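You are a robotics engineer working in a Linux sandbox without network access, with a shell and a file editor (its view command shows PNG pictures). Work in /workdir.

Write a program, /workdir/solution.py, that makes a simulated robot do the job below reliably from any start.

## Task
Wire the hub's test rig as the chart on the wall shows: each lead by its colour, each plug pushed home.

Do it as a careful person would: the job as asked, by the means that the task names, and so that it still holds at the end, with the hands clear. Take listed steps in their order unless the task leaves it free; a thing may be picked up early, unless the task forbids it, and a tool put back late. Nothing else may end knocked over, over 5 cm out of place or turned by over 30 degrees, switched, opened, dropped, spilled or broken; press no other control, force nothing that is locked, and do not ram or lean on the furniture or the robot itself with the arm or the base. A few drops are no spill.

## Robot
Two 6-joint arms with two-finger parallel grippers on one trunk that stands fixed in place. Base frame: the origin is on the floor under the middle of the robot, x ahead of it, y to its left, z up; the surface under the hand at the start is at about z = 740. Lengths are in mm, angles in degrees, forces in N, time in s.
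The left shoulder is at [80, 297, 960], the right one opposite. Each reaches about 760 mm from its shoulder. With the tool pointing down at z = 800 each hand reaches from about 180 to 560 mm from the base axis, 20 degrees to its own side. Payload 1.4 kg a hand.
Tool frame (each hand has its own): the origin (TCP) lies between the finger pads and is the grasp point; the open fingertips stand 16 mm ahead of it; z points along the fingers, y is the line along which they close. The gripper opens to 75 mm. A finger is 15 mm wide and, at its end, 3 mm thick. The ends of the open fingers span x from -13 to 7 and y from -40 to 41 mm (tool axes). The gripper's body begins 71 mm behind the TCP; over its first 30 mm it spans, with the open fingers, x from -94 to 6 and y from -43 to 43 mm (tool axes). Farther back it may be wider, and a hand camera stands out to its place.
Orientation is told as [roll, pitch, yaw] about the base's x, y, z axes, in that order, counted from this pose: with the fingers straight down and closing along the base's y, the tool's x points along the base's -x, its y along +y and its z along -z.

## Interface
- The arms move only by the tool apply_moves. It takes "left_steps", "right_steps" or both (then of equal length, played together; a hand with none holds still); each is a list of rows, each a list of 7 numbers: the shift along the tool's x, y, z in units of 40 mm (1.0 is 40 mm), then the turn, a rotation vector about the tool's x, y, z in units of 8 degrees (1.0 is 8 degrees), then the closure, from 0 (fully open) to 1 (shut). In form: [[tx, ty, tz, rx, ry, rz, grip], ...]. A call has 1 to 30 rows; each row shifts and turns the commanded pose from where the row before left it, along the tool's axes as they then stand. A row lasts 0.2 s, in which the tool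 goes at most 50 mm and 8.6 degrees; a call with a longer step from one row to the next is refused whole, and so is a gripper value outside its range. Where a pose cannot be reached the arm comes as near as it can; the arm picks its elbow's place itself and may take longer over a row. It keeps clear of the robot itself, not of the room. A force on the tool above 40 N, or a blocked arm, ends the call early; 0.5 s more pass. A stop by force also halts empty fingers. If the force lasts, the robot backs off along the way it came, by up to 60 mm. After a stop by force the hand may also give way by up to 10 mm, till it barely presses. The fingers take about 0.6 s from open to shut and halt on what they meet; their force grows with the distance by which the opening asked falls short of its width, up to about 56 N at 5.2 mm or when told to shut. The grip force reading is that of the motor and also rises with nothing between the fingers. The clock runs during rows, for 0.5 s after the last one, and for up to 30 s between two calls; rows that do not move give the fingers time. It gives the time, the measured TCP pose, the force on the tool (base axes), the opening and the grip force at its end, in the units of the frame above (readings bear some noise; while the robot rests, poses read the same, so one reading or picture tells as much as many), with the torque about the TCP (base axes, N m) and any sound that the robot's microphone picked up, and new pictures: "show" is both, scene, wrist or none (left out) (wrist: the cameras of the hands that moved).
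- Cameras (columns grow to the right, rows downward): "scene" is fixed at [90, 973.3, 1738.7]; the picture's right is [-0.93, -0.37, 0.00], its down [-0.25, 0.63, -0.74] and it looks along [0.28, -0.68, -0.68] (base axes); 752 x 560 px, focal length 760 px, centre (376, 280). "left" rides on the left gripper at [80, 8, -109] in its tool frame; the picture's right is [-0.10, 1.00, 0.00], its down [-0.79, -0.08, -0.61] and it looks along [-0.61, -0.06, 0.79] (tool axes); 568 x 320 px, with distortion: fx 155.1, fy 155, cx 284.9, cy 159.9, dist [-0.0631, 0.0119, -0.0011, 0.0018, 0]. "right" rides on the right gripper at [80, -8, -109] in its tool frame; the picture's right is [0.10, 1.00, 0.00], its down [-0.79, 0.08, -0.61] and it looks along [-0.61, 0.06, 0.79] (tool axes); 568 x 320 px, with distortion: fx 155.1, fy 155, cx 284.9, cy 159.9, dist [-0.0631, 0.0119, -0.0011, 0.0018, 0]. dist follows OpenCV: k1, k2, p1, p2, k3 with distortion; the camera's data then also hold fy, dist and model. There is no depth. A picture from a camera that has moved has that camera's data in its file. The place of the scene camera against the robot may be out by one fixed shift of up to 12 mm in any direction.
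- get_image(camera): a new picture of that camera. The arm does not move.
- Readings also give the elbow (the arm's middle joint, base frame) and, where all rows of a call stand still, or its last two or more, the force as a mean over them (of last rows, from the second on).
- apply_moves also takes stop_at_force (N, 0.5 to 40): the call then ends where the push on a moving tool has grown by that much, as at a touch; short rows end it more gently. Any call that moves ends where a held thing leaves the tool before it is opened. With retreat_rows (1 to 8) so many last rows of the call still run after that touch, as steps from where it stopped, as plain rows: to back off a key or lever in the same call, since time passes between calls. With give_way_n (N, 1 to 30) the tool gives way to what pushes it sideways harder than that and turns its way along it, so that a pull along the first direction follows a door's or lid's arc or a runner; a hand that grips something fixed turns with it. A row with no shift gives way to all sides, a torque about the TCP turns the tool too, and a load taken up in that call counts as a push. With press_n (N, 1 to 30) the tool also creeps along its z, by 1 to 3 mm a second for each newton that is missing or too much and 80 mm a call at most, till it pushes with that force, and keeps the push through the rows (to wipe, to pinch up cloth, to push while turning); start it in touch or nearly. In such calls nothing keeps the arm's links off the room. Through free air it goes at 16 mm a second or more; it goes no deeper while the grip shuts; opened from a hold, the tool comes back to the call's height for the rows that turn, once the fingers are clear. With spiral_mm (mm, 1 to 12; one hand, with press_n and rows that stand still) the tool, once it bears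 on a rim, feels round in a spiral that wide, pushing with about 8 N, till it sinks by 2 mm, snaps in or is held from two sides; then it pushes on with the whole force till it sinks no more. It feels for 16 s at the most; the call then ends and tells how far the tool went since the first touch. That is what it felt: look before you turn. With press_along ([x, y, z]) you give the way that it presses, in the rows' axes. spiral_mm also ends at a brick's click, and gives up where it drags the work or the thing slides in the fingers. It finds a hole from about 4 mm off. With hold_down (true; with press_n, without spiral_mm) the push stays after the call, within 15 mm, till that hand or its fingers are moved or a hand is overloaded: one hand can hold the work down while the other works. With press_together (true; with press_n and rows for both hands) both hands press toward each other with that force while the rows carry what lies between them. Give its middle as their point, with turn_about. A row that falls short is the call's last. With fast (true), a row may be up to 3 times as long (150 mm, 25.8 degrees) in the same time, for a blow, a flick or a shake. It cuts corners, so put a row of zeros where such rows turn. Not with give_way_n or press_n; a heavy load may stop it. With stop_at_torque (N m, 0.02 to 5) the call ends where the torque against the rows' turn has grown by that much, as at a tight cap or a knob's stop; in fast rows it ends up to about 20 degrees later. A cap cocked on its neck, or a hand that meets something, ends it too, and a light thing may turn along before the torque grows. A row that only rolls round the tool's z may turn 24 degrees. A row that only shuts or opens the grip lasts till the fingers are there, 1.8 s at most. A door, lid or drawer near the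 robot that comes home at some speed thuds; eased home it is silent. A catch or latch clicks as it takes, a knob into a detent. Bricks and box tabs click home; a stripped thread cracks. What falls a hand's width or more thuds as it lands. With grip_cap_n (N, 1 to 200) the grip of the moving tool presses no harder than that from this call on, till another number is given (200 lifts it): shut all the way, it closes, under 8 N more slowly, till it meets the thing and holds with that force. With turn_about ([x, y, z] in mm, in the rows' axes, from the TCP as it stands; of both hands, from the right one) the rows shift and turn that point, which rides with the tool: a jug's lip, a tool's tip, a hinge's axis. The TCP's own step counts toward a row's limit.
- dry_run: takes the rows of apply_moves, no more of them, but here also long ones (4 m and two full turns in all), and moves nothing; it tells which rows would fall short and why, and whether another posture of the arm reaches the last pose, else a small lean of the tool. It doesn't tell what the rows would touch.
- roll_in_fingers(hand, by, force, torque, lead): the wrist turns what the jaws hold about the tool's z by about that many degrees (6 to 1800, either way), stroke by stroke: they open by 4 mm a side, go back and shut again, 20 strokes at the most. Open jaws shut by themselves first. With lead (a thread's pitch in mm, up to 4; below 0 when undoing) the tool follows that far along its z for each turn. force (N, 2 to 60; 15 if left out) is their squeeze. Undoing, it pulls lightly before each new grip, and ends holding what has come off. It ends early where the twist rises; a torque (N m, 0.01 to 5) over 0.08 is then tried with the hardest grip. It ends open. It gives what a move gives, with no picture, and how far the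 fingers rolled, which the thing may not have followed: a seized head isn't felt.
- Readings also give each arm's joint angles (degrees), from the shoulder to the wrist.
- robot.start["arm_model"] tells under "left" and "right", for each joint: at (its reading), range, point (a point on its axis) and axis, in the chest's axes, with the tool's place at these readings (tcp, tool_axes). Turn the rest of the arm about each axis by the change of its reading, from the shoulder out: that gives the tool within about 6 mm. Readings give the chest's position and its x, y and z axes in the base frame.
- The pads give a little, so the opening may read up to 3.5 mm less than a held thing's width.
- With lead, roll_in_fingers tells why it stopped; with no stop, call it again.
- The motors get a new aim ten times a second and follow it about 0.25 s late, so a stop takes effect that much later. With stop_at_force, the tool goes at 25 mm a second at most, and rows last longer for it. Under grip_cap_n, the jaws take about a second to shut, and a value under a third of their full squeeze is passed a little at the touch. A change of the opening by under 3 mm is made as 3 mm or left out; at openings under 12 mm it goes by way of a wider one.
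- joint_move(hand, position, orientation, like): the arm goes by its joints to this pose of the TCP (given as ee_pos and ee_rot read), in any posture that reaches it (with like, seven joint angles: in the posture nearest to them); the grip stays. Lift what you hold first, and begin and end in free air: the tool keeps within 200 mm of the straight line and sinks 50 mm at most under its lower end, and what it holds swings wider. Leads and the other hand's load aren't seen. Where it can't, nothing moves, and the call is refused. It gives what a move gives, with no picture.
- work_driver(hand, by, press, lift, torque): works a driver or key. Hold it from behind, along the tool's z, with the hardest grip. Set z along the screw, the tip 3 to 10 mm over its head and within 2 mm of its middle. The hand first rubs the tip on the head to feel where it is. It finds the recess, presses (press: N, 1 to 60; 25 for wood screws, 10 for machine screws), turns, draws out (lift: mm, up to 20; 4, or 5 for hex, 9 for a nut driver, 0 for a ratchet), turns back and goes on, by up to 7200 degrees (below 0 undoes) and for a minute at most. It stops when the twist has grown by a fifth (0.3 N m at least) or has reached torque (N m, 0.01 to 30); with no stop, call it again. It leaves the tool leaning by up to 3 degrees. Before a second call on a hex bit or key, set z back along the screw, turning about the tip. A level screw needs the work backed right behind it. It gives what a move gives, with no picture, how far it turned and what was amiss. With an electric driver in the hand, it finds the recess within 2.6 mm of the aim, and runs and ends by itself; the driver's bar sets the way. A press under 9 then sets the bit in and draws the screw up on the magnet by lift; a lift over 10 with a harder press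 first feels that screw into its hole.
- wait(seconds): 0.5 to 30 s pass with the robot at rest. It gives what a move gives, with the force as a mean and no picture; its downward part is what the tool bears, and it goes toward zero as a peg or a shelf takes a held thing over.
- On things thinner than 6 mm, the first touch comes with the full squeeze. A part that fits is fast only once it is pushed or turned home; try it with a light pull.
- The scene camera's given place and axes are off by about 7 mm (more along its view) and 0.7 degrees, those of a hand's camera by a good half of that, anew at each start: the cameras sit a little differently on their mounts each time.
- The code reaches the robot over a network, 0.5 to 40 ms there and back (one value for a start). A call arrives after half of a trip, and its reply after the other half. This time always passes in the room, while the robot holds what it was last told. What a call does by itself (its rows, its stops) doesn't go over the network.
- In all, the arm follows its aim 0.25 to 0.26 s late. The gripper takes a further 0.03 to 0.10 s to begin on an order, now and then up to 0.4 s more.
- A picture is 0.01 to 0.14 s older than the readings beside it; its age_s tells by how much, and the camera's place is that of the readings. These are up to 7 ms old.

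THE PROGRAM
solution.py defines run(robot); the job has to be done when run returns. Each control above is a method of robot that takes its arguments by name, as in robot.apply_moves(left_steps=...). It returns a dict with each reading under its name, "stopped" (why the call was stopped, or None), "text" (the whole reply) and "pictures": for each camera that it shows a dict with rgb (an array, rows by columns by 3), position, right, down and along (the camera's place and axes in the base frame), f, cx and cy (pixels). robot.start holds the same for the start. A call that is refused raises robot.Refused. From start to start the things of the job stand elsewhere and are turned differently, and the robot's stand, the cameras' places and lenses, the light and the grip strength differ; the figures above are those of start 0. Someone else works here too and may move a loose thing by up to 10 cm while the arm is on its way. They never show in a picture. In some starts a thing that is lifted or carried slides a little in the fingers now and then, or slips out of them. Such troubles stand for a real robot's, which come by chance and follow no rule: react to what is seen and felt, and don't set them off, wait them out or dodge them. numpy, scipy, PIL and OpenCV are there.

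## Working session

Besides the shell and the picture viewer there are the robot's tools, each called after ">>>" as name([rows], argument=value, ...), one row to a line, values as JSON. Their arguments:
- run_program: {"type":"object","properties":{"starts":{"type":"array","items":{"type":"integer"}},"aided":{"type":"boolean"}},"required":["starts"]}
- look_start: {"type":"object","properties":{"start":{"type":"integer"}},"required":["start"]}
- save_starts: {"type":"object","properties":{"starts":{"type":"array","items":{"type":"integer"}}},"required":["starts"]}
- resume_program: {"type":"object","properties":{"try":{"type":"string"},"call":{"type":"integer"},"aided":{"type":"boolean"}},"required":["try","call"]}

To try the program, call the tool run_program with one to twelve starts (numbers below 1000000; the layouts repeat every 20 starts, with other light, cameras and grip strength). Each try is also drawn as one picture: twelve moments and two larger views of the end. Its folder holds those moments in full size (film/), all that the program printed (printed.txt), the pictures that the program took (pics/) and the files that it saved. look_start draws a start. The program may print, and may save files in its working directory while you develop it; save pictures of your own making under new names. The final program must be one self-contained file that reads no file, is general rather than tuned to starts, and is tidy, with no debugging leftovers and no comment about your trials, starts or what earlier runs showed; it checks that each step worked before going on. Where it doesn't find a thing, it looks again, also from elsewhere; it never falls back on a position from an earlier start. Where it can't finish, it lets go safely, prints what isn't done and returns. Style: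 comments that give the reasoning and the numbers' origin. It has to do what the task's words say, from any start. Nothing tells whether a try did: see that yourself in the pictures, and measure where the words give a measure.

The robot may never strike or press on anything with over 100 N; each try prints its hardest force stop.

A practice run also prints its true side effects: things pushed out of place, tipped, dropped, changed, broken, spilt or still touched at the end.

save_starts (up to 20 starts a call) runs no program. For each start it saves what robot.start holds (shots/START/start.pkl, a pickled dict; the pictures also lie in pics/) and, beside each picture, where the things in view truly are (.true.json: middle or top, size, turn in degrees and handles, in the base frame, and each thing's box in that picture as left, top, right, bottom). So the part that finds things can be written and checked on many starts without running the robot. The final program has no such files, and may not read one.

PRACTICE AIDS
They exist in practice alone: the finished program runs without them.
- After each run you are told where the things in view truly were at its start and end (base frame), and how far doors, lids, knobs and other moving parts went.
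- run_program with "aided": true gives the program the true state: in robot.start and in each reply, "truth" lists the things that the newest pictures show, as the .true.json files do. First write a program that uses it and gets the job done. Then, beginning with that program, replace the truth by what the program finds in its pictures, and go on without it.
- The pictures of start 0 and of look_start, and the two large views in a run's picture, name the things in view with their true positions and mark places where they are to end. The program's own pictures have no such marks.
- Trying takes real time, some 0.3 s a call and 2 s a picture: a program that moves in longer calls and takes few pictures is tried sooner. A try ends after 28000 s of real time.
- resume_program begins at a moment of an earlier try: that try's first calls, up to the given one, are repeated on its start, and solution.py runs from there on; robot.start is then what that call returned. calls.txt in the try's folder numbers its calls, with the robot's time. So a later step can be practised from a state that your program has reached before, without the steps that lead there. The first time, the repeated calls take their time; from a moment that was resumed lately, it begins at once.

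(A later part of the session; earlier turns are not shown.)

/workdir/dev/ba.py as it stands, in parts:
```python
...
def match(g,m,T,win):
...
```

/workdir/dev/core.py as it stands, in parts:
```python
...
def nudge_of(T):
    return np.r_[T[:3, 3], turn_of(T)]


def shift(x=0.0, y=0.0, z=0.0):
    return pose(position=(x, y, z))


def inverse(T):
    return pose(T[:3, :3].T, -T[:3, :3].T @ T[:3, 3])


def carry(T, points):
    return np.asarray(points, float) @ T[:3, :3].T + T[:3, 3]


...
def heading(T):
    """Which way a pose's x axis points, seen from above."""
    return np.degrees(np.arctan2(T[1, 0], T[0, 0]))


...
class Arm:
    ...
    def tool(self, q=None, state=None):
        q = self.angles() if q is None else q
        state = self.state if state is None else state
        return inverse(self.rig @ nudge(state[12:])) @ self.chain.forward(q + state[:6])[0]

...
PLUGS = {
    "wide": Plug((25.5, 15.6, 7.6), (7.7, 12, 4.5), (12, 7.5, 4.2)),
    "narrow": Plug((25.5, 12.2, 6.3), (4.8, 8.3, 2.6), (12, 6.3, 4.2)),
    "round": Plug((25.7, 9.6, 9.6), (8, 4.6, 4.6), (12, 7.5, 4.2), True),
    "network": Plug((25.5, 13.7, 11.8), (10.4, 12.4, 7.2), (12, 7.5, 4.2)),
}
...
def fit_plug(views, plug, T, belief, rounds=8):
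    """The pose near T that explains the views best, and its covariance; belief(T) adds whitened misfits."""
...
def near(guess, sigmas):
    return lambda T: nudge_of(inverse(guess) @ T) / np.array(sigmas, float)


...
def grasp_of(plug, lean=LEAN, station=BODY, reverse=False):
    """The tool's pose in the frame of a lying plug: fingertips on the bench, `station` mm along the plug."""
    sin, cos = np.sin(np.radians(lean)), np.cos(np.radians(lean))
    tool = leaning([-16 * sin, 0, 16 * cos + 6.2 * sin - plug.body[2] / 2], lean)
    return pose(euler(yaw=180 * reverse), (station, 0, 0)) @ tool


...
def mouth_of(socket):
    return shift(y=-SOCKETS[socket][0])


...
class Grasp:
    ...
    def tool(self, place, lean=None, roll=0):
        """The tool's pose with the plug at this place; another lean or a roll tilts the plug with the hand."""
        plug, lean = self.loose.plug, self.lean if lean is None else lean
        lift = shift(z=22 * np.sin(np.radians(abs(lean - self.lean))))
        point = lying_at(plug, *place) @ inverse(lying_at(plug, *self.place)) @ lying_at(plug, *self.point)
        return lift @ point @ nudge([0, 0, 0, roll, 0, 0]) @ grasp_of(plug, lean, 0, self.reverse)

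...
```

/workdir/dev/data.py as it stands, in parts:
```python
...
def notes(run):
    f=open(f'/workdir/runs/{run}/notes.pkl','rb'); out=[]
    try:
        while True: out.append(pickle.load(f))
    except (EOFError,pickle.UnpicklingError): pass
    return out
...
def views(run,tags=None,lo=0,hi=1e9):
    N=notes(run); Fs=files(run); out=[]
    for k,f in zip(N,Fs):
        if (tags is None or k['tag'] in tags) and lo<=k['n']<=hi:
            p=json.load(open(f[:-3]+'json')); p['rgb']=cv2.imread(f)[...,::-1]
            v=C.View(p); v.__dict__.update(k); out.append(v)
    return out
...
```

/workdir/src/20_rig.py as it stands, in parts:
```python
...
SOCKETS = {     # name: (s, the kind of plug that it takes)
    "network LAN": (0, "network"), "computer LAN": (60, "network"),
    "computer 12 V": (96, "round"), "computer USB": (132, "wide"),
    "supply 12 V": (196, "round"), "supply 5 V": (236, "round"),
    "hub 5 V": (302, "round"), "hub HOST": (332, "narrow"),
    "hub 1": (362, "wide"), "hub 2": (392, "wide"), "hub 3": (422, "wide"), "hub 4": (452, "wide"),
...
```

```bash
cd /workdir/dev; cat > lever.py <<'E'
from data import *
import re,glob
col={s:c for c,ss in C.CHART.items() for s in ss}
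NOM={'wide':527.4,'narrow':526,'round':528,'network':529.4}
rows=[]
for run in sys.argv[1:]:
    L=open(f'/workdir/runs/{run}/out.txt').read().split('\n')
    ev=[(int(m[1]),m[2]) for l in L if (m:=re.match(r'(\d+) AGAIN (.*?) (True|False|MISSED)',l))]
    V=views(run,['above'],ev[0][0]-12)
    for n,sock in ev:
        v=[v for v in V if v.n<n][-1]
        kind=C.SOCKETS[sock][1]; plug=C.PLUGS[kind]; mouth=C.mouth_of(sock)
        T,d,P=C.fit_plug([v],plug,mouth,C.near(mouth,(2,0.7,0.7,2,8,8)),10)
        x=C.nudge_of(C.inverse(mouth)@T); p=C.carry(C.inverse(mouth)@T,[-16,0,0])-[-16,0,0]
        y0=round((v.rig[1,3]-37)/50)*50+37; y=y0-C.SOCKETS[sock][0]
        TT=[t for t in v.truth or [] if col[sock] in t['name'] and 'plug' in t['name'] and kind in t['name'] and abs(t['centre'][1]-y)<12]
        tr=''
        if TT:
            t=TT[0]; xx=t['centre'][0]; tr=(round(xx-NOM[kind]+(50 if xx<500 else 0),1),t['centre'][1]-y,t['centre'][2]-788,t['yaw'],t['tilt'])
        off=v.tool[:3,3]-(C.shift(-3,0,1+plug.body[2]+14)@mouth@C.grasp_of(plug))[:3,3]
        print(run[4:],n,f'{sock:13s}',x.round(1),p.round(1),'hand',off.round(1),tr)
E
python3 lever.py 030_start44 030_start47 030_start51
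```

```text
start44 929 tester D      [ 1.1  0.2  0.2 -0.6 -7.  -1. ] [ 1.2  0.4 -1.7] hand [-1.  -0.1  0. ] 
start44 938 tester C      [ 0.7  0.2  0.4 -0.3 -4.1 -0.9] [ 0.7  0.5 -0.7] hand [-0.1  1.4  0.1] 
start44 947 tester B      [ 0.2  0.5  0.  -0.7 -3.8 -9.3] [ 0.5  3.1 -1. ] hand [-1.6  2.   2.6] 
start44 956 tester A      [ 0.5 -0.   0.4 -1.7 -4.1 -1.1] [ 0.5  0.2 -0.8] hand [-0.3 -2.   1.6] (0.0, 0.0, 0.0, -90.0, 91)
start44 965 hub 4         [ 0.   0.3 -0.3  0.4 -0.5 -0. ] [ 0.   0.3 -0.5] hand [-1.9  1.   2.6] 
start44 974 hub 3         [-0.6  0.1 -0.4 -1.   1.   0.5] [-0.6 -0.1 -0.1] hand [-0.7 -0.7  0.7] 
start44 983 hub 2         [-0.3 -0.1 -0.5  0.2 -0.4  0.1] [-0.3 -0.2 -0.6] hand [-1.   0.2  1.8] (0.6, 0.0, 0.0, -90.0, 90)
start44 992 hub 1         [-1.   0.1 -0.4  0.2 -2.5  8.2] [-0.9 -2.2 -1.1] hand [-1.  -0.3  2.1] 
start44 1001 hub HOST      [-0.9  0.3 -0.2 -1.1 -3.   1.1] [-0.9 -0.  -1. ] hand [-2.2 -1.9 -1.6] (0.0, 0.0, 0.0, -90.0, 91)
start44 1011 hub 5 V       [ 0.2  0.1  0.2  0.  -4.1 -1.7] [ 0.2  0.6 -0.9] hand [-1.1 -1.  -1. ] (0.0, 1.0, 0.0, -91.0, 90)
start44 1020 supply 5 V    [-0.1 -0.2  0.1  0.1 -7.7 -0.8] [ 0.1  0.  -2. ] hand [1.9 2.5 2.1] (0.0, 1.0, 0.0, -91.0, 90)
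start44 1029 supply 12 V   [ 0.1  0.1  0.1 -0.1  2.  -1. ] [0.1 0.4 0.6] hand [3.3 5.5 0.6] (0.0, 1.0, -1.0, -91.0, 92)
start44 1036 computer USB  [-1.4 -0.6  0.1  0.2 -1.1 13.4] [-1.  -4.3 -0.2] hand [-0.3  4.4 -0.8] (-2.4, -3.0, 0.0, -78.0, 90)
start44 1045 computer 12 V [ 1.4  0.3  0.4 -0.1  2.4  0.4] [1.4 0.2 1.1] hand [0.  0.2 2.1] (0.0, 0.0, 0.0, -90.0, 90)
start44 1054 computer LAN  [ 1.4 -0.3  0.2  2.3 -3.5  2.4] [ 1.5 -0.9 -0.8] hand [ 1.8 -0.6  2.7] (-0.4, 0.0, 0.0, -89.0, 90)
start44 1063 network LAN   [-0.2 -0.4 -0.5  0.9 -1.8  3.4] [-0.2 -1.3 -1. ] hand [-1.5  2.4  0.6] (-0.4, -1.0, -1.0, -87.0, 91)
start44 1088 computer USB  [-2.5 -0.6 -0.4  0.1 -7.3 11.6] [-2.1 -3.8 -2.4] hand [ 1.6  0.1 -1. ] (-2.4, -3.0, -2.0, -79.0, 96)
start44 1113 computer USB  [-2.3 -0.9 -0.4  0.3 -9.1 11.5] [-1.7 -4.1 -2.9] hand [ 1.7 -0.5  1.9] (-2.4, -3.0, -2.0, -80.0, 96)
start44 1138 computer USB  [-1.9 -1.  -0.6  0.3 -9.2 11.3] [-1.4 -4.1 -3.2] hand [ 2.3 -1.4  1.6] (-2.4, -3.0, -2.0, -80.0, 96)
start44 1163 computer USB  [-3.1 -0.8 -0.3 -0.2 -7.4 11.3] [-2.6 -3.9 -2.4] hand [0.8 0.4 1.2] (-2.4, -3.0, -2.0, -80.0, 96)
start44 1192 computer USB  [-2.5 -0.8 -0.5  0.  -7.9 11.9] [-2.  -4.1 -2.7] hand [ 1.3 -0.5  0.6] (-2.4, -3.0, -2.0, -79.0, 96)
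start47 544 tester D      [ 1.6  0.5  0.2 -1.  -9.  -1.8] [ 1.8  1.  -2.3] hand [-0.8 -4.1  1.1] 
start47 553 tester C      [ 0.1  0.6 -0.  -0.7 -5.9 -0.5] [ 0.2  0.7 -1.7] hand [-0.6 -3.2  0.9] 
start47 562 tester B      [ 1.6  0.1  0.6 -1.6 -6.1 -1.3] [ 1.7  0.4 -1.1] hand [-2.2 -2.5 -1.2] 
start47 571 tester A      [ 0.7 -0.1  0.5 -2.1 -4.9 -1.6] [ 0.7  0.3 -0.8] hand [-0.1 -1.3  1.7] (0.0, 0.0, 0.0, -90.0, 90)
start47 580 hub 4         [-0.5  0.1 -0.4 -0.2 -1.4  0.4] [-0.5  0.  -0.8] hand [ 0.5 -2.8  1. ] 
start47 589 hub 3         [-0.4 -0.2 -0.3  0.1  2.   0.3] [-0.4 -0.2  0.3] hand [ 0.6 -2.8  0.5] 
start47 598 hub 2         [-0.1 -0.1 -0.6 -0.6 -0.4  0.2] [-0.1 -0.2 -0.7] hand [ 0.6 -3.1  3. ] (0.6, 0.0, 0.0, -90.0, 90)
start47 607 hub 1         [-0.2  0.1 -0.6  0.7 -0.9  0.5] [-0.2 -0.1 -0.8] hand [ 1.4 -3.5  2.3] 
start47 616 hub HOST      [-0.6 -0.1 -0.1 -0.3 -2.8  1. ] [-0.6 -0.3 -0.9] hand [ 1.7 -4.5  2.1] (0.0, 0.0, 0.0, -90.0, 90)
start47 627 hub 5 V       [ 0.3  0.1 -0.1  0.1 -0.6  0.4] [ 0.3 -0.  -0.2] hand [ 1.7 -3.9  1.8] (0.0, 0.0, 0.0, -90.0, 90)
start47 638 supply 5 V    [ 0.1 -0.1  0.1  0.2 -7.9  0.6] [ 0.3 -0.3 -2.1] hand [ 1.6 -3.9 -0.5] (0.0, 0.0, 0.0, -89.0, 90)
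start47 648 supply 12 V   [-0.3 -0.2 -0.  -0.  -3.   0.3] [-0.3 -0.3 -0.8] hand [ 0.6  0.1 -0.6] (-1.0, 0.0, 0.0, -90.0, 91)
start47 657 computer USB  [ 0.6 -0.1  0.2  1.3 -3.9  1. ] [ 0.6 -0.3 -0.9] hand [ 3.2 -0.8  3.9] (-0.4, 0.0, 0.0, -90.0, 90)
start47 666 computer 12 V [ 1.5  0.2  0.5 -0.2  3.6  2. ] [ 1.5 -0.4  1.5] hand [ 2.6 -3.2  1.7] (0.0, 0.0, 0.0, -90.0, 89)
start47 675 computer LAN  [ 0.8  0.1  0.4  1.7 -3.4  1.3] [ 0.8 -0.2 -0.5] hand [ 3.2 -0.5  1.4] (-0.4, 0.0, 0.0, -90.0, 90)
start47 684 network LAN   [ 0.8 -0.3 -0.4  0.7 -0.8  0.5] [ 0.8 -0.4 -0.6] hand [ 3.3 -2.1  1.5] (-0.4, 0.0, 0.0, -90.0, 90)
start47 861 network LAN   [ 0.3 -0.6 -0.2  0.6 -1.6  0.2] [ 0.3 -0.6 -0.6] hand [ 1.6  0.1 -0.5] (-0.4, 0.0, 0.0, -90.0, 90)
start47 870 computer LAN  [ 1.5 -0.2  0.4  1.8 -3.7  0.9] [ 1.5 -0.4 -0.7] hand [ 2.  -2.   1.2] (-0.4, 0.0, 0.0, -90.0, 90)
start47 879 computer 12 V [ 2.1 -0.   0.6 -0.3  1.8 -0.3] [2.1 0.  1.2] hand [ 4.3 -0.2  1.6] (0.0, 0.0, 0.0, -90.0, 89)
start47 888 computer USB  [ 0.6 -0.1  0.3  1.6 -2.6  0.8] [ 0.7 -0.3 -0.5] hand [ 3.4 -1.4  1. ] (-0.4, 0.0, 0.0, -90.0, 90)
start47 897 supply 12 V   [ 0.4 -0.3  0.1 -0.3 -3.2  0.4] [ 0.5 -0.4 -0.8] hand [ 2.2 -0.2  0.1] (0.0, 0.0, 0.0, -90.0, 91)
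start47 906 supply 5 V    [ 0.4 -0.5  0.2  0.2 -8.7  4.9] [ 0.7 -1.8 -2.2] hand [ 2.3 -1.3  1.5] (0.0, -1.0, 0.0, -88.0, 89)
start47 916 hub 5 V       [ 0.2 -0.  -0.  -0.  -3.1  0.8] [ 0.2 -0.3 -0.9] hand [0.4 0.  2.6] (0.0, 0.0, 0.0, -89.0, 90)
start47 925 hub HOST      [-0.5 -0.1 -0.2 -0.4 -2.7  0.2] [-0.4 -0.2 -1. ] hand [ 3.4 -1.8  5. ] (0.0, 0.0, 0.0, -90.0, 90)
start47 934 hub 1         [-0.6  0.2 -0.5  0.4 -0.6  1.1] [-0.6 -0.1 -0.7] hand [ 2.  -1.1  4.6] 
start47 943 hub 2         [-0.2  0.  -0.5  0.  -1.3  0.7] [-0.2 -0.2 -0.9] hand [ 2.  -2.8  2.5] (0.6, 0.0, 0.0, -90.0, 90)
start47 952 hub 3         [-0.1  0.  -0.4 -0.1  1.1  0.4] [-0.1 -0.1 -0.1] hand [ 0.8 -1.   2.6] 
start47 961 hub 4         [-0.2  0.1 -0.2  0.5 -1.9  0.1] [-0.2  0.1 -0.8] hand [ 1.4 -2.5  2.3] 
start47 970 tester A      [ 1.6  0.2  0.4 -2.5 -8.4 -1.6] [ 1.7  0.6 -1.9] hand [-0.8 -3.9  0. ] (0.0, 0.0, 0.0, -90.0, 90)
start47 979 tester B      [ 0.7  0.1  0.2 -1.1 -3.9 -0.6] [ 0.7  0.3 -0.9] hand [-0.5 -1.8  1.3] 
start47 988 tester C      [-0.1  0.5 -0.  -0.6 -4.2 -0.3] [-0.1  0.6 -1.2] hand [-0.6 -4.2 -0.5] 
start47 997 tester D      [ 1.7  0.3  0.7 -0.6 -4.7 -0.6] [ 1.8  0.5 -0.6] hand [-2.1 -1.  -0.8] 
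start47 1294 network LAN   [ 0.8 -0.3 -0.3  0.6 -0.9  0.8] [ 0.8 -0.5 -0.5] hand [ 4.4 -0.6 -1.5] (-0.4, 0.0, 0.0, -90.0, 90)
start47 1303 computer LAN  [ 1.3 -0.   0.5  1.7 -3.6  1.8] [ 1.3 -0.5 -0.5] hand [ 5.2  1.3 -0.8] (-0.4, 0.0, 0.0, -90.0, 90)
start47 1312 computer 12 V [ 1.3  0.   0.6 -0.1  3.7 -1.2] [1.4 0.3 1.7] hand [ 6.  -1.4 -0.3] (0.0, 0.0, 0.0, -90.0, 91)
start47 1321 computer USB  [ 0.7 -0.3  0.3  1.8 -2.8  0.6] [ 0.7 -0.4 -0.5] hand [ 6.   1.2 -1.3] (-0.4, 0.0, 0.0, -90.0, 90)
start47 1330 supply 12 V   [ 0.1 -0.3  0.1 -0.3 -1.3  0.1] [ 0.1 -0.4 -0.2] hand [ 4.4  1.2 -1.9] (0.0, 0.0, 0.0, -90.0, 91)
start47 1339 supply 5 V    [ 0.1 -0.5  0.2  0.3 -2.6  0.2] [ 0.1 -0.5 -0.5] hand [ 5.5  2.  -2.1] (0.0, 0.0, 0.0, -90.0, 90)
start47 1349 hub 5 V       [-0.3  0.1 -0.1  0.1 -0.7 -0. ] [-0.3  0.1 -0.3] hand [0.4 0.7 1.2] (0.0, 0.0, 0.0, -90.0, 90)
start47 1358 hub HOST      [-0.8  0.1 -0.1 -0.1 -1.3  1.4] [-0.8 -0.3 -0.4] hand [ 2.4 -0.7  0.5] (0.0, 0.0, 0.0, -90.0, 90)
start47 1367 hub 1         [ 0.1  0.3 -0.6 -0.3  0.8  0.2] [ 0.1  0.3 -0.3] hand [ 1.9 -0.2  1.3] 
start47 1376 hub 2         [-0.1 -0.1 -0.6  0.3 -0.6  0.1] [-0.1 -0.1 -0.8] hand [2.4 0.3 1.9] (0.6, 0.0, 0.0, -90.0, 90)
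start47 1385 hub 3         [-0.2  0.1 -0.4  0.7  0.5  0.5] [-0.2 -0.  -0.2] hand [2.1 0.  1.6] 
start47 1394 hub 4         [-0.3  0.3 -0.4  0.2 -1.7  0.5] [-0.3  0.2 -0.9] hand [2.4 0.1 0.8] 
start47 1403 tester A      [ 0.9 -0.2  0.2 -0.8 -2.7 -1. ] [ 0.9  0.1 -0.5] hand [ 1.1 -1.4  0.1] (0.0, 0.0, 0.0, -90.0, 91)
start47 1412 tester B      [ 0.6 -0.1  0.1 -0.9 -2.5 -0.5] [ 0.6  0.1 -0.6] hand [1.5 1.1 0.9] 
start47 1421 tester C      [ 0.2  0.4  0.1 -0.6 -3.  -0.6] [ 0.2  0.5 -0.8] hand [1.1 1.5 0.9] 
start47 1430 tester D      [ 0.6  0.4  0.2 -0.9 -5.4 -0.6] [ 0.7  0.5 -1.3] hand [-0.3  1.4  0.9] 
start51 782 tester D      [ 0.7  0.4  0.3 -0.5 -2.8 -0.5] [ 0.7  0.5 -0.5] hand [ 0.5 -1.2 -1.8] 
start51 791 tester C      [-0.2  0.5  0.  -0.3 -9.5 -3.1] [ 0.   1.3 -2.6] hand [-0.1  3.1 -1.3] 
start51 800 tester B      [ 0.4  0.2  0.3  0.1 -6.7 -0.9] [ 0.5  0.5 -1.6] hand [ 0.6 -1.1 -2.9] 
start51 807 tester A      [-0.2 -0.8  0.7 -1.2 -3.6  5.6] [-0.1 -2.3 -0.3] hand [ 0.1 -1.1 -2.4] (-1.0, -5.0, 0.0, -74.0, 91)
start51 816 hub 4         [ 0.1  0.5 -0.2  0.9 -1.5  0.2] [ 0.1  0.4 -0.6] hand [-0.6  0.6 -3.6] 
start51 825 hub 3         [-0.3  0.1 -0.1  0.3  0.6  0.5] [-0.3 -0.   0.1] hand [ 1.  -2.8 -3.9] 
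start51 834 hub 2         [ 0.2  0.1 -0.5 -0.  -1.8 -0. ] [ 0.2  0.1 -1. ] hand [ 0.6 -2.  -2.2] (-0.4, 0.0, 0.0, -90.0, 90)
start51 843 hub 1         [-0.5  0.1 -0.4  0.3 -2.4  2.3] [-0.4 -0.6 -1. ] hand [ 0.5 -2.7 -1.6] 
start51 852 hub HOST      [ 0.2  0.1  0.   0.  -4.1  1.4] [ 0.2 -0.3 -1.1] hand [ 2.4 -3.3 -3.3] (0.0, 0.0, 0.0, -90.0, 90)
start51 861 hub 5 V       [-0.1  0.1  0.1 -0.1 -0.6  0.3] [-0.1  0.  -0.1] hand [ 2.7 -2.5 -3.8] (0.0, 0.0, 0.0, -90.0, 91)
start51 871 supply 5 V    [ 0.3 -0.4  0.5 -0.1 -7.8  0.3] [ 0.4 -0.4 -1.6] hand [-1.4  1.6 -1.4] (0.0, 0.0, 0.0, -90.0, 90)
start51 880 supply 12 V   [ 0.8 -0.3  0.3  0.1 -0.7 -0.4] [ 0.8 -0.2  0.1] hand [ 0.9  4.3 -1.4] (0.0, 0.0, 0.0, -90.0, 89)
start51 889 computer USB  [ 0.2 -0.   0.4 -0.  -3.2  0. ] [ 0.2 -0.  -0.5] hand [-0.3  3.5 -0.7] (0.6, 0.0, 0.0, -90.0, 90)
start51 898 computer 12 V [ 0.7  0.1  0.4 -0.2  3.1 -0.4] [0.7 0.3 1.2] hand [-2.1  4.6 -3.1] (0.0, 0.0, 0.0, 88.0, 90)
start51 907 computer LAN  [ 1.1  0.1  0.2  1.8 -2.6  1.7] [ 1.2 -0.3 -0.5] hand [-1.7  3.6 -0.5] (0.6, 0.0, 0.0, -90.0, 90)
start51 916 network LAN   [ 1.2 -0.5 -0.4 -0.  -0.7  0.4] [ 1.2 -0.6 -0.6] hand [-0.4  2.1 -0.6] (0.6, 0.0, 0.0, -90.0, 90)
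start51 1107 network LAN   [ 0.1  0.3 -0.1 -0.5  0.9  0.8] [0.1 0.1 0.2] hand [-0.4  2.2  0.1] (-0.4, 0.0, 0.0, -90.0, 89)
start51 1116 computer LAN  [ 0.9  0.3  0.2 -0.7 -2.2  1.1] [ 1.  -0.  -0.4] hand [-3.7  1.4 -2.4] (-0.4, 0.0, 0.0, -90.0, 90)
start51 1125 computer 12 V [ 1.7  0.4  0.5 -0.2  1.7  1.1] [1.7 0.1 1. ] hand [-2.2  3.9 -2.9] (0.0, 0.0, 0.0, 87.0, 90)
start51 1134 computer USB  [-0.  -0.1  0.1 -0.1 -0.6 -0.3] [-0.   0.  -0.1] hand [ 0.4  2.6 -4.5] (0.6, 0.0, 0.0, -90.0, 90)
start51 1143 supply 12 V   [ 0.4 -0.4  0.2  0.  -0.1 -0.7] [ 0.4 -0.2  0.2] hand [-1.7  3.  -1.9] (0.0, 0.0, 0.0, -90.0, 90)
start51 1152 supply 5 V    [ 1.  -0.2  0.3  0.1 -9.4 -0.4] [ 1.3 -0.1 -2.3] hand [-1.3  2.3 -0.9] (0.0, 0.0, 0.0, -91.0, 89)
start51 1161 hub 5 V       [ 0.2 -0.4  0.3 -0.1 -7.2  0.4] [ 0.3 -0.5 -1.7] hand [ 0.2  2.  -2.2] (0.0, 0.0, 0.0, -89.0, 90)
start51 1171 hub HOST      [-0.3  0.2  0.   0.8 -2.7  1.3] [-0.3 -0.2 -0.7] hand [-1.2  2.7 -3.1] (0.0, 0.0, 0.0, -90.0, 90)
start51 1180 hub 1         [-1.3  0.3 -0.5  1.  -1.1  1.1] [-1.3  0.  -0.8] hand [ 3.9 -3.5 -0.4] 
start51 1189 hub 2         [ 0.7  0.4 -0.3  0.  -2.3  0.3] [ 0.7  0.3 -0.9] hand [ 0.3 -1.6 -1.9] (0.6, 0.0, 0.0, -90.0, 90)
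start51 1198 hub 3         [-0.3  0.1 -0.2  0.3  0.8  0.4] [-0.3 -0.1  0. ] hand [ 2.  -4.5 -0.9] 
start51 1207 hub 4         [ 0.2  0.3 -0.   0.6 -1.   0.9] [ 0.2  0.1 -0.3] hand [ 1.9 -3.5 -1. ] 
start51 1216 tester A      [ 1.2  0.2  0.6  0.1 -3.5 -0.4] [ 1.2  0.3 -0.4] hand [ 1.8 -3.3 -2.6] (0.0, 0.0, 0.0, 90.0, 90)
start51 1225 tester B      [-0.1 -0.   0.1 -0.5 -3.2 -1.5] [-0.1  0.4 -0.8] hand [ 1.6 -2.4  1. ] 
start51 1234 tester C      [ 0.7  0.4  0.1  0.1 -6.  -1. ] [ 0.8  0.7 -1.6] hand [ 2.7 -2.7 -1.5] 
start51 1243 tester D      [ 1.6  0.2  0.6  0.  -9.6 -1. ] [ 1.9  0.5 -2. ] hand [ 2.5 -0.8 -2.4] 
```

```bash
cd /workdir/dev; cat > cordg.py <<'E'
import re,glob,sys,numpy as np,collections
R=collections.defaultdict(list)
for b in sys.argv[1].split(','):
  for d in sorted(glob.glob(f'/workdir/runs/{b}_start*')):
    L=open(d+'/out.txt').read().split('\n'); g=None
    for l in L:
        m=re.match(r'(\d+) (GRASP \w+|LIFT) \((-[\d.]+) (-?[\d.]+) (\w+)',l)
        if m: g=(float(m[3]),float(m[4]),m[5],m[2][:4]); dn=None
        m=re.match(r'(\d+) down \[(.*?)\] \[(.*?)\] \[(.*?)\]',l)
        if m: dn=(np.array(m[3].split(),float),np.array(m[4].split(),float))
        m=re.match(r'(\d+) shut (\w+) ([\d.]+) (\S+)',l)
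        if m and g and g[0]<-20 and dn:
            R[g[1]].append((float(m[3]),dn[0][2],dn[1][2],np.hypot(*dn[0][:2]),m[2]=='True')); g=None
for lean in sorted(R):
    A=np.array(R[lean]); H=A[A[:,4]==1]; Z=H[H[:,0]<0.25]; G=H[(H[:,0]>=0.25)&(H[:,0]<4)]
    print(lean,len(A),'high',len(A)-len(H),'zero',len(Z),'good',len(G),'z zero',Z[:,1].round(1),'Fz',Z[:,2].round(0),'| z good',np.percentile(G[:,1],[10,50,90]).round(1),np.percentile(G[:,2],[10,50,90]).round(0))
E
python3 cordg.py 019,020,021,022,030
```

```text
-5.0 33 high 5 zero 1 good 27 z zero [-0.7] Fz [7.] | z good [-0.4  0.2  1. ] [4. 6. 9.]
10.0 27 high 5 zero 3 good 19 z zero [-0.8  1.  -0.9] Fz [ 4. 12.  4.] | z good [-1.5 -0.7 -0.1] [3. 4. 7.]
25.0 153 high 14 zero 36 good 98 z zero [ 0.2  0.1  0.5  1.8  0.9 -0.9  1.3  0.7 -0.8 -0.9 -0.4  0.6 -0.3  1.6
  0.1 -0.2 -0.4  0.5  0.1 -0.3 -1.2  1.3  0.2 -0.2 -0.1  1.5  0.  -0.6
 -0.3  0.5  0.8 -1.3  0.5  1.4 -0.7  1.2] Fz [ 4.  5.  1.  5.  3.  2.  6.  4.  6.  3.  6.  6.  5. 13.  3. 10.  3.  6.
  2.  4.  7.  6.  7.  6.  7. 18.  5.  7. 12.  4.  2.  4.  1.  5.  6.  5.] | z good [-0.8 -0.2  0.3] [3. 5. 8.]
40.0 9 high 4 zero 1 good 4 z zero [1.8] Fz [5.] | z good [0.  0.8 1.6] [2. 4. 4.]
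```

```bash
cd /workdir/dev; cat > halts.py <<'E'
from data import *
import re
for b in sys.argv[1].split(','):
  for d in sorted(glob.glob(f'/workdir/runs/{b}_start*')):
    run=d.split('/')[-1]; N=notes(run)
    for l in open(d+'/out.txt'):
        m=re.match(r'(\d+) halt (\w+) (.*)',l)
        if m and ('body' in l or 'force on' in l or 'blocked' in l):
            n=int(m[1]); k=next((k for k in N if k['n']>=n and k['side']==m[2]),None); p=[k for k in N if k['n']<n][-1]
            s=''
            for k in (p,k):
                T=k['rig']@k['tool']; lean=np.degrees(np.arccos(-T[2,2])); s+=f" | {k['tag']} tcp {T[:3,3].round()} cam {(k['rig']@k['T'])[:3,3].round()} lean {lean:.0f} yaw {C.heading(T@np.diag([-1,1,-1,1])):.0f}"
            t=re.sub(r'.*?(would meet.{0,25}|force on the tool|blocked).*?(short by \d+|$).*',r'\1 \2',m[3])
            print(run,n,m[2][0],t[:50],s)
E
python3 halts.py 022,030; grep -h "^466 halt\|^478 halt" ../runs/030_start48/out.txt | cut -c1-700;  grep -h "^1215 halt\|^1218 halt" ../runs/030_start47/out.txt | cut -c1-700
```

```text
022_start30 133 r would meet the robot's body; short    | shut tcp [335. -34. 754.] cam [207. -35. 784.] lean 39 yaw -2 | far tcp [319. -38. 755.] cam [190. -37. 786.] lean 39 yaw -2
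022_start30 188 r force on the tool   | down tcp [ 335. -187.  754.] cam [ 206. -186.  785.] lean 39 yaw -2 | shut tcp [ 336. -185.  754.] cam [ 207. -185.  784.] lean 39 yaw -2
022_start30 648 l would meet the robot's body; short    | shut tcp [311. 253. 755.] cam [239. 353. 782.] lean 40 yaw -50 | far tcp [303. 201. 814.] cam [189. 249. 843.] lean 39 yaw -20
022_start32 656 l force on the tool   | shut tcp [507.  49. 787.] cam [376.  55. 825.] lean 38 yaw 0 | push tcp [508.  50. 788.] cam [377.  56. 829.] lean 37 yaw -0
022_start38 600 l blocked   | shut tcp [506. 196. 794.] cam [374. 202. 835.] lean 38 yaw -0 | push tcp [507. 196. 795.] cam [376. 202. 841.] lean 36 yaw -0
030_start44 286 r blocked   | hover tcp [ 466. -326.  819.] cam [ 346. -332.  892.] lean 24 yaw -1 | above tcp [ 437. -274.  794.] cam [ 423. -140.  833.] lean 45 yaw -62
030_start44 673 l would meet the robot's body; short    | lay tcp [314. 244. 764.] cam [191. 268. 835.] lean 24 yaw -8 | hover tcp [314. 247. 755.] cam [190. 269. 826.] lean 24 yaw -8
030_start47 1215 r force on the tool   | down tcp [ 325. -254.  752.] cam [ 192. -232.  789.] lean 40 yaw -13 | shut tcp [ 326. -254.  753.] cam [ 192. -232.  789.] lean 40 yaw -13
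030_start47 1218 r would meet the robot's body; short    | shut tcp [ 326. -254.  753.] cam [ 192. -232.  789.] lean 40 yaw -13 | hover tcp [ 321. -253.  758.] cam [ 187. -232.  794.] lean 40 yaw -13
030_start48 317 r would meet the robot's body; short    | shut tcp [ 331. -214.  756.] cam [ 196. -217.  790.] lean 39 yaw -3 | far tcp [ 315. -216.  757.] cam [ 180. -219.  794.] lean 39 yaw -2
030_start48 466 l force on the tool   | down tcp [332. 216. 756.] cam [210. 269. 787.] lean 40 yaw -19 | shut tcp [332. 215. 756.] cam [210. 268. 787.] lean 40 yaw -19
030_start48 478 l would meet the robot's body; short    | down tcp [332. 211. 759.] cam [206. 253. 792.] lean 41 yaw -28 | shut tcp [337. 214. 759.] cam [212. 263. 788.] lean 41 yaw -18
030_start55 111 r would meet the robot's body; short    | shut tcp [325. -16. 753.] cam [205.  42. 788.] lean 39 yaw -28 | far tcp [302. -18. 796.] cam [179.  34. 830.] lean 39 yaw -25
030_start55 297 l would meet the robot's body; short    | shut tcp [304. 279. 755.] cam [199. 352. 789.] lean 40 yaw -32 | far tcp [302. 307. 795.] cam [187. 362. 829.] lean 40 yaw -23
030_start59 132 r would meet the robot's body; short    | down tcp [ 307. -133.  759.] cam [ 199. -177.  825.] lean 24 yaw 17 | above tcp [ 307. -133.  758.] cam [ 199. -177.  824.] lean 24 yaw 17
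030_start77 299 r force on the tool   | probe tcp [ 515. -283.  790.] cam [ 376. -293.  818.] lean 41 yaw -1 | push tcp [ 520. -282.  795.] cam [ 386. -291.  842.] lean 33 yaw -1
030_start77 924 l force on the tool   | probe tcp [515.  93. 796.] cam [382. 103. 829.] lean 39 yaw 0 | push tcp [519.  93. 795.] cam [386. 103. 827.] lean 40 yaw 1
030_start77 1131 r would meet the robot's body; short    | down tcp [ 328. -357.  753.] cam [ 189. -357.  783.] lean 40 yaw -4 | shut tcp [ 328. -356.  753.] cam [ 188. -356.  782.] lean 40 yaw -4
030_start77 1135 r would meet the robot's body; short    | shut tcp [ 328. -356.  753.] cam [ 188. -356.  782.] lean 40 yaw -4 | hover tcp [ 326. -355.  757.] cam [ 187. -355.  785.] lean 40 yaw -4
030_start77 1144 r would meet the robot's body; short    | hover tcp [ 385. -374.  815.] cam [ 260. -383.  881.] lean 24 yaw -0 | above tcp [ 328. -331.  831.] cam [ 192. -359.  862.] lean 42 yaw 22
030_start77 1147 r would meet the robot's body; short    | above tcp [ 328. -331.  831.] cam [ 192. -359.  862.] lean 42 yaw 22 | down tcp [ 327. -331.  819.] cam [ 191. -359.  848.] lean 42 yaw 22
030_start77 1150 r would meet the robot's body; short    | down tcp [ 327. -331.  819.] cam [ 191. -359.  848.] lean 42 yaw 22 | down tcp [ 327. -331.  801.] cam [ 191. -359.  831.] lean 42 yaw 22
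030_start77 1153 r would meet the robot's body; short    | down tcp [ 327. -331.  801.] cam [ 191. -359.  831.] lean 42 yaw 22 | hover tcp [ 327. -331.  801.] cam [ 191. -358.  831.] lean 42 yaw 22
030_start77 1156 r would meet the robot's body; short    | hover tcp [ 327. -331.  801.] cam [ 191. -358.  831.] lean 42 yaw 22 | hover tcp [ 325. -330.  814.] cam [ 188. -358.  844.] lean 42 yaw 22
466 halt left (stopped in row 1 (left hand): the force on the tool passed its limit at 40 N (the readings are from after the stop); the commanded pose is now the measured one)
478 halt left (left hand out of reach, approached as far as the arm can: row 6 (row 6: the arm would meet the robot's body; short by 14.0 mm and 3.0 degrees))
1215 halt right (stopped in row 1 (right hand): the force on the tool passed its limit at 40 N (the readings are from after the stop); the commanded pose is now the measured one)
1218 halt right (right hand out of reach, approached as far as the arm can: row 4 (row 4: the arm would meet the robot's body; short by 5.0 mm and 0.0 degrees))
```

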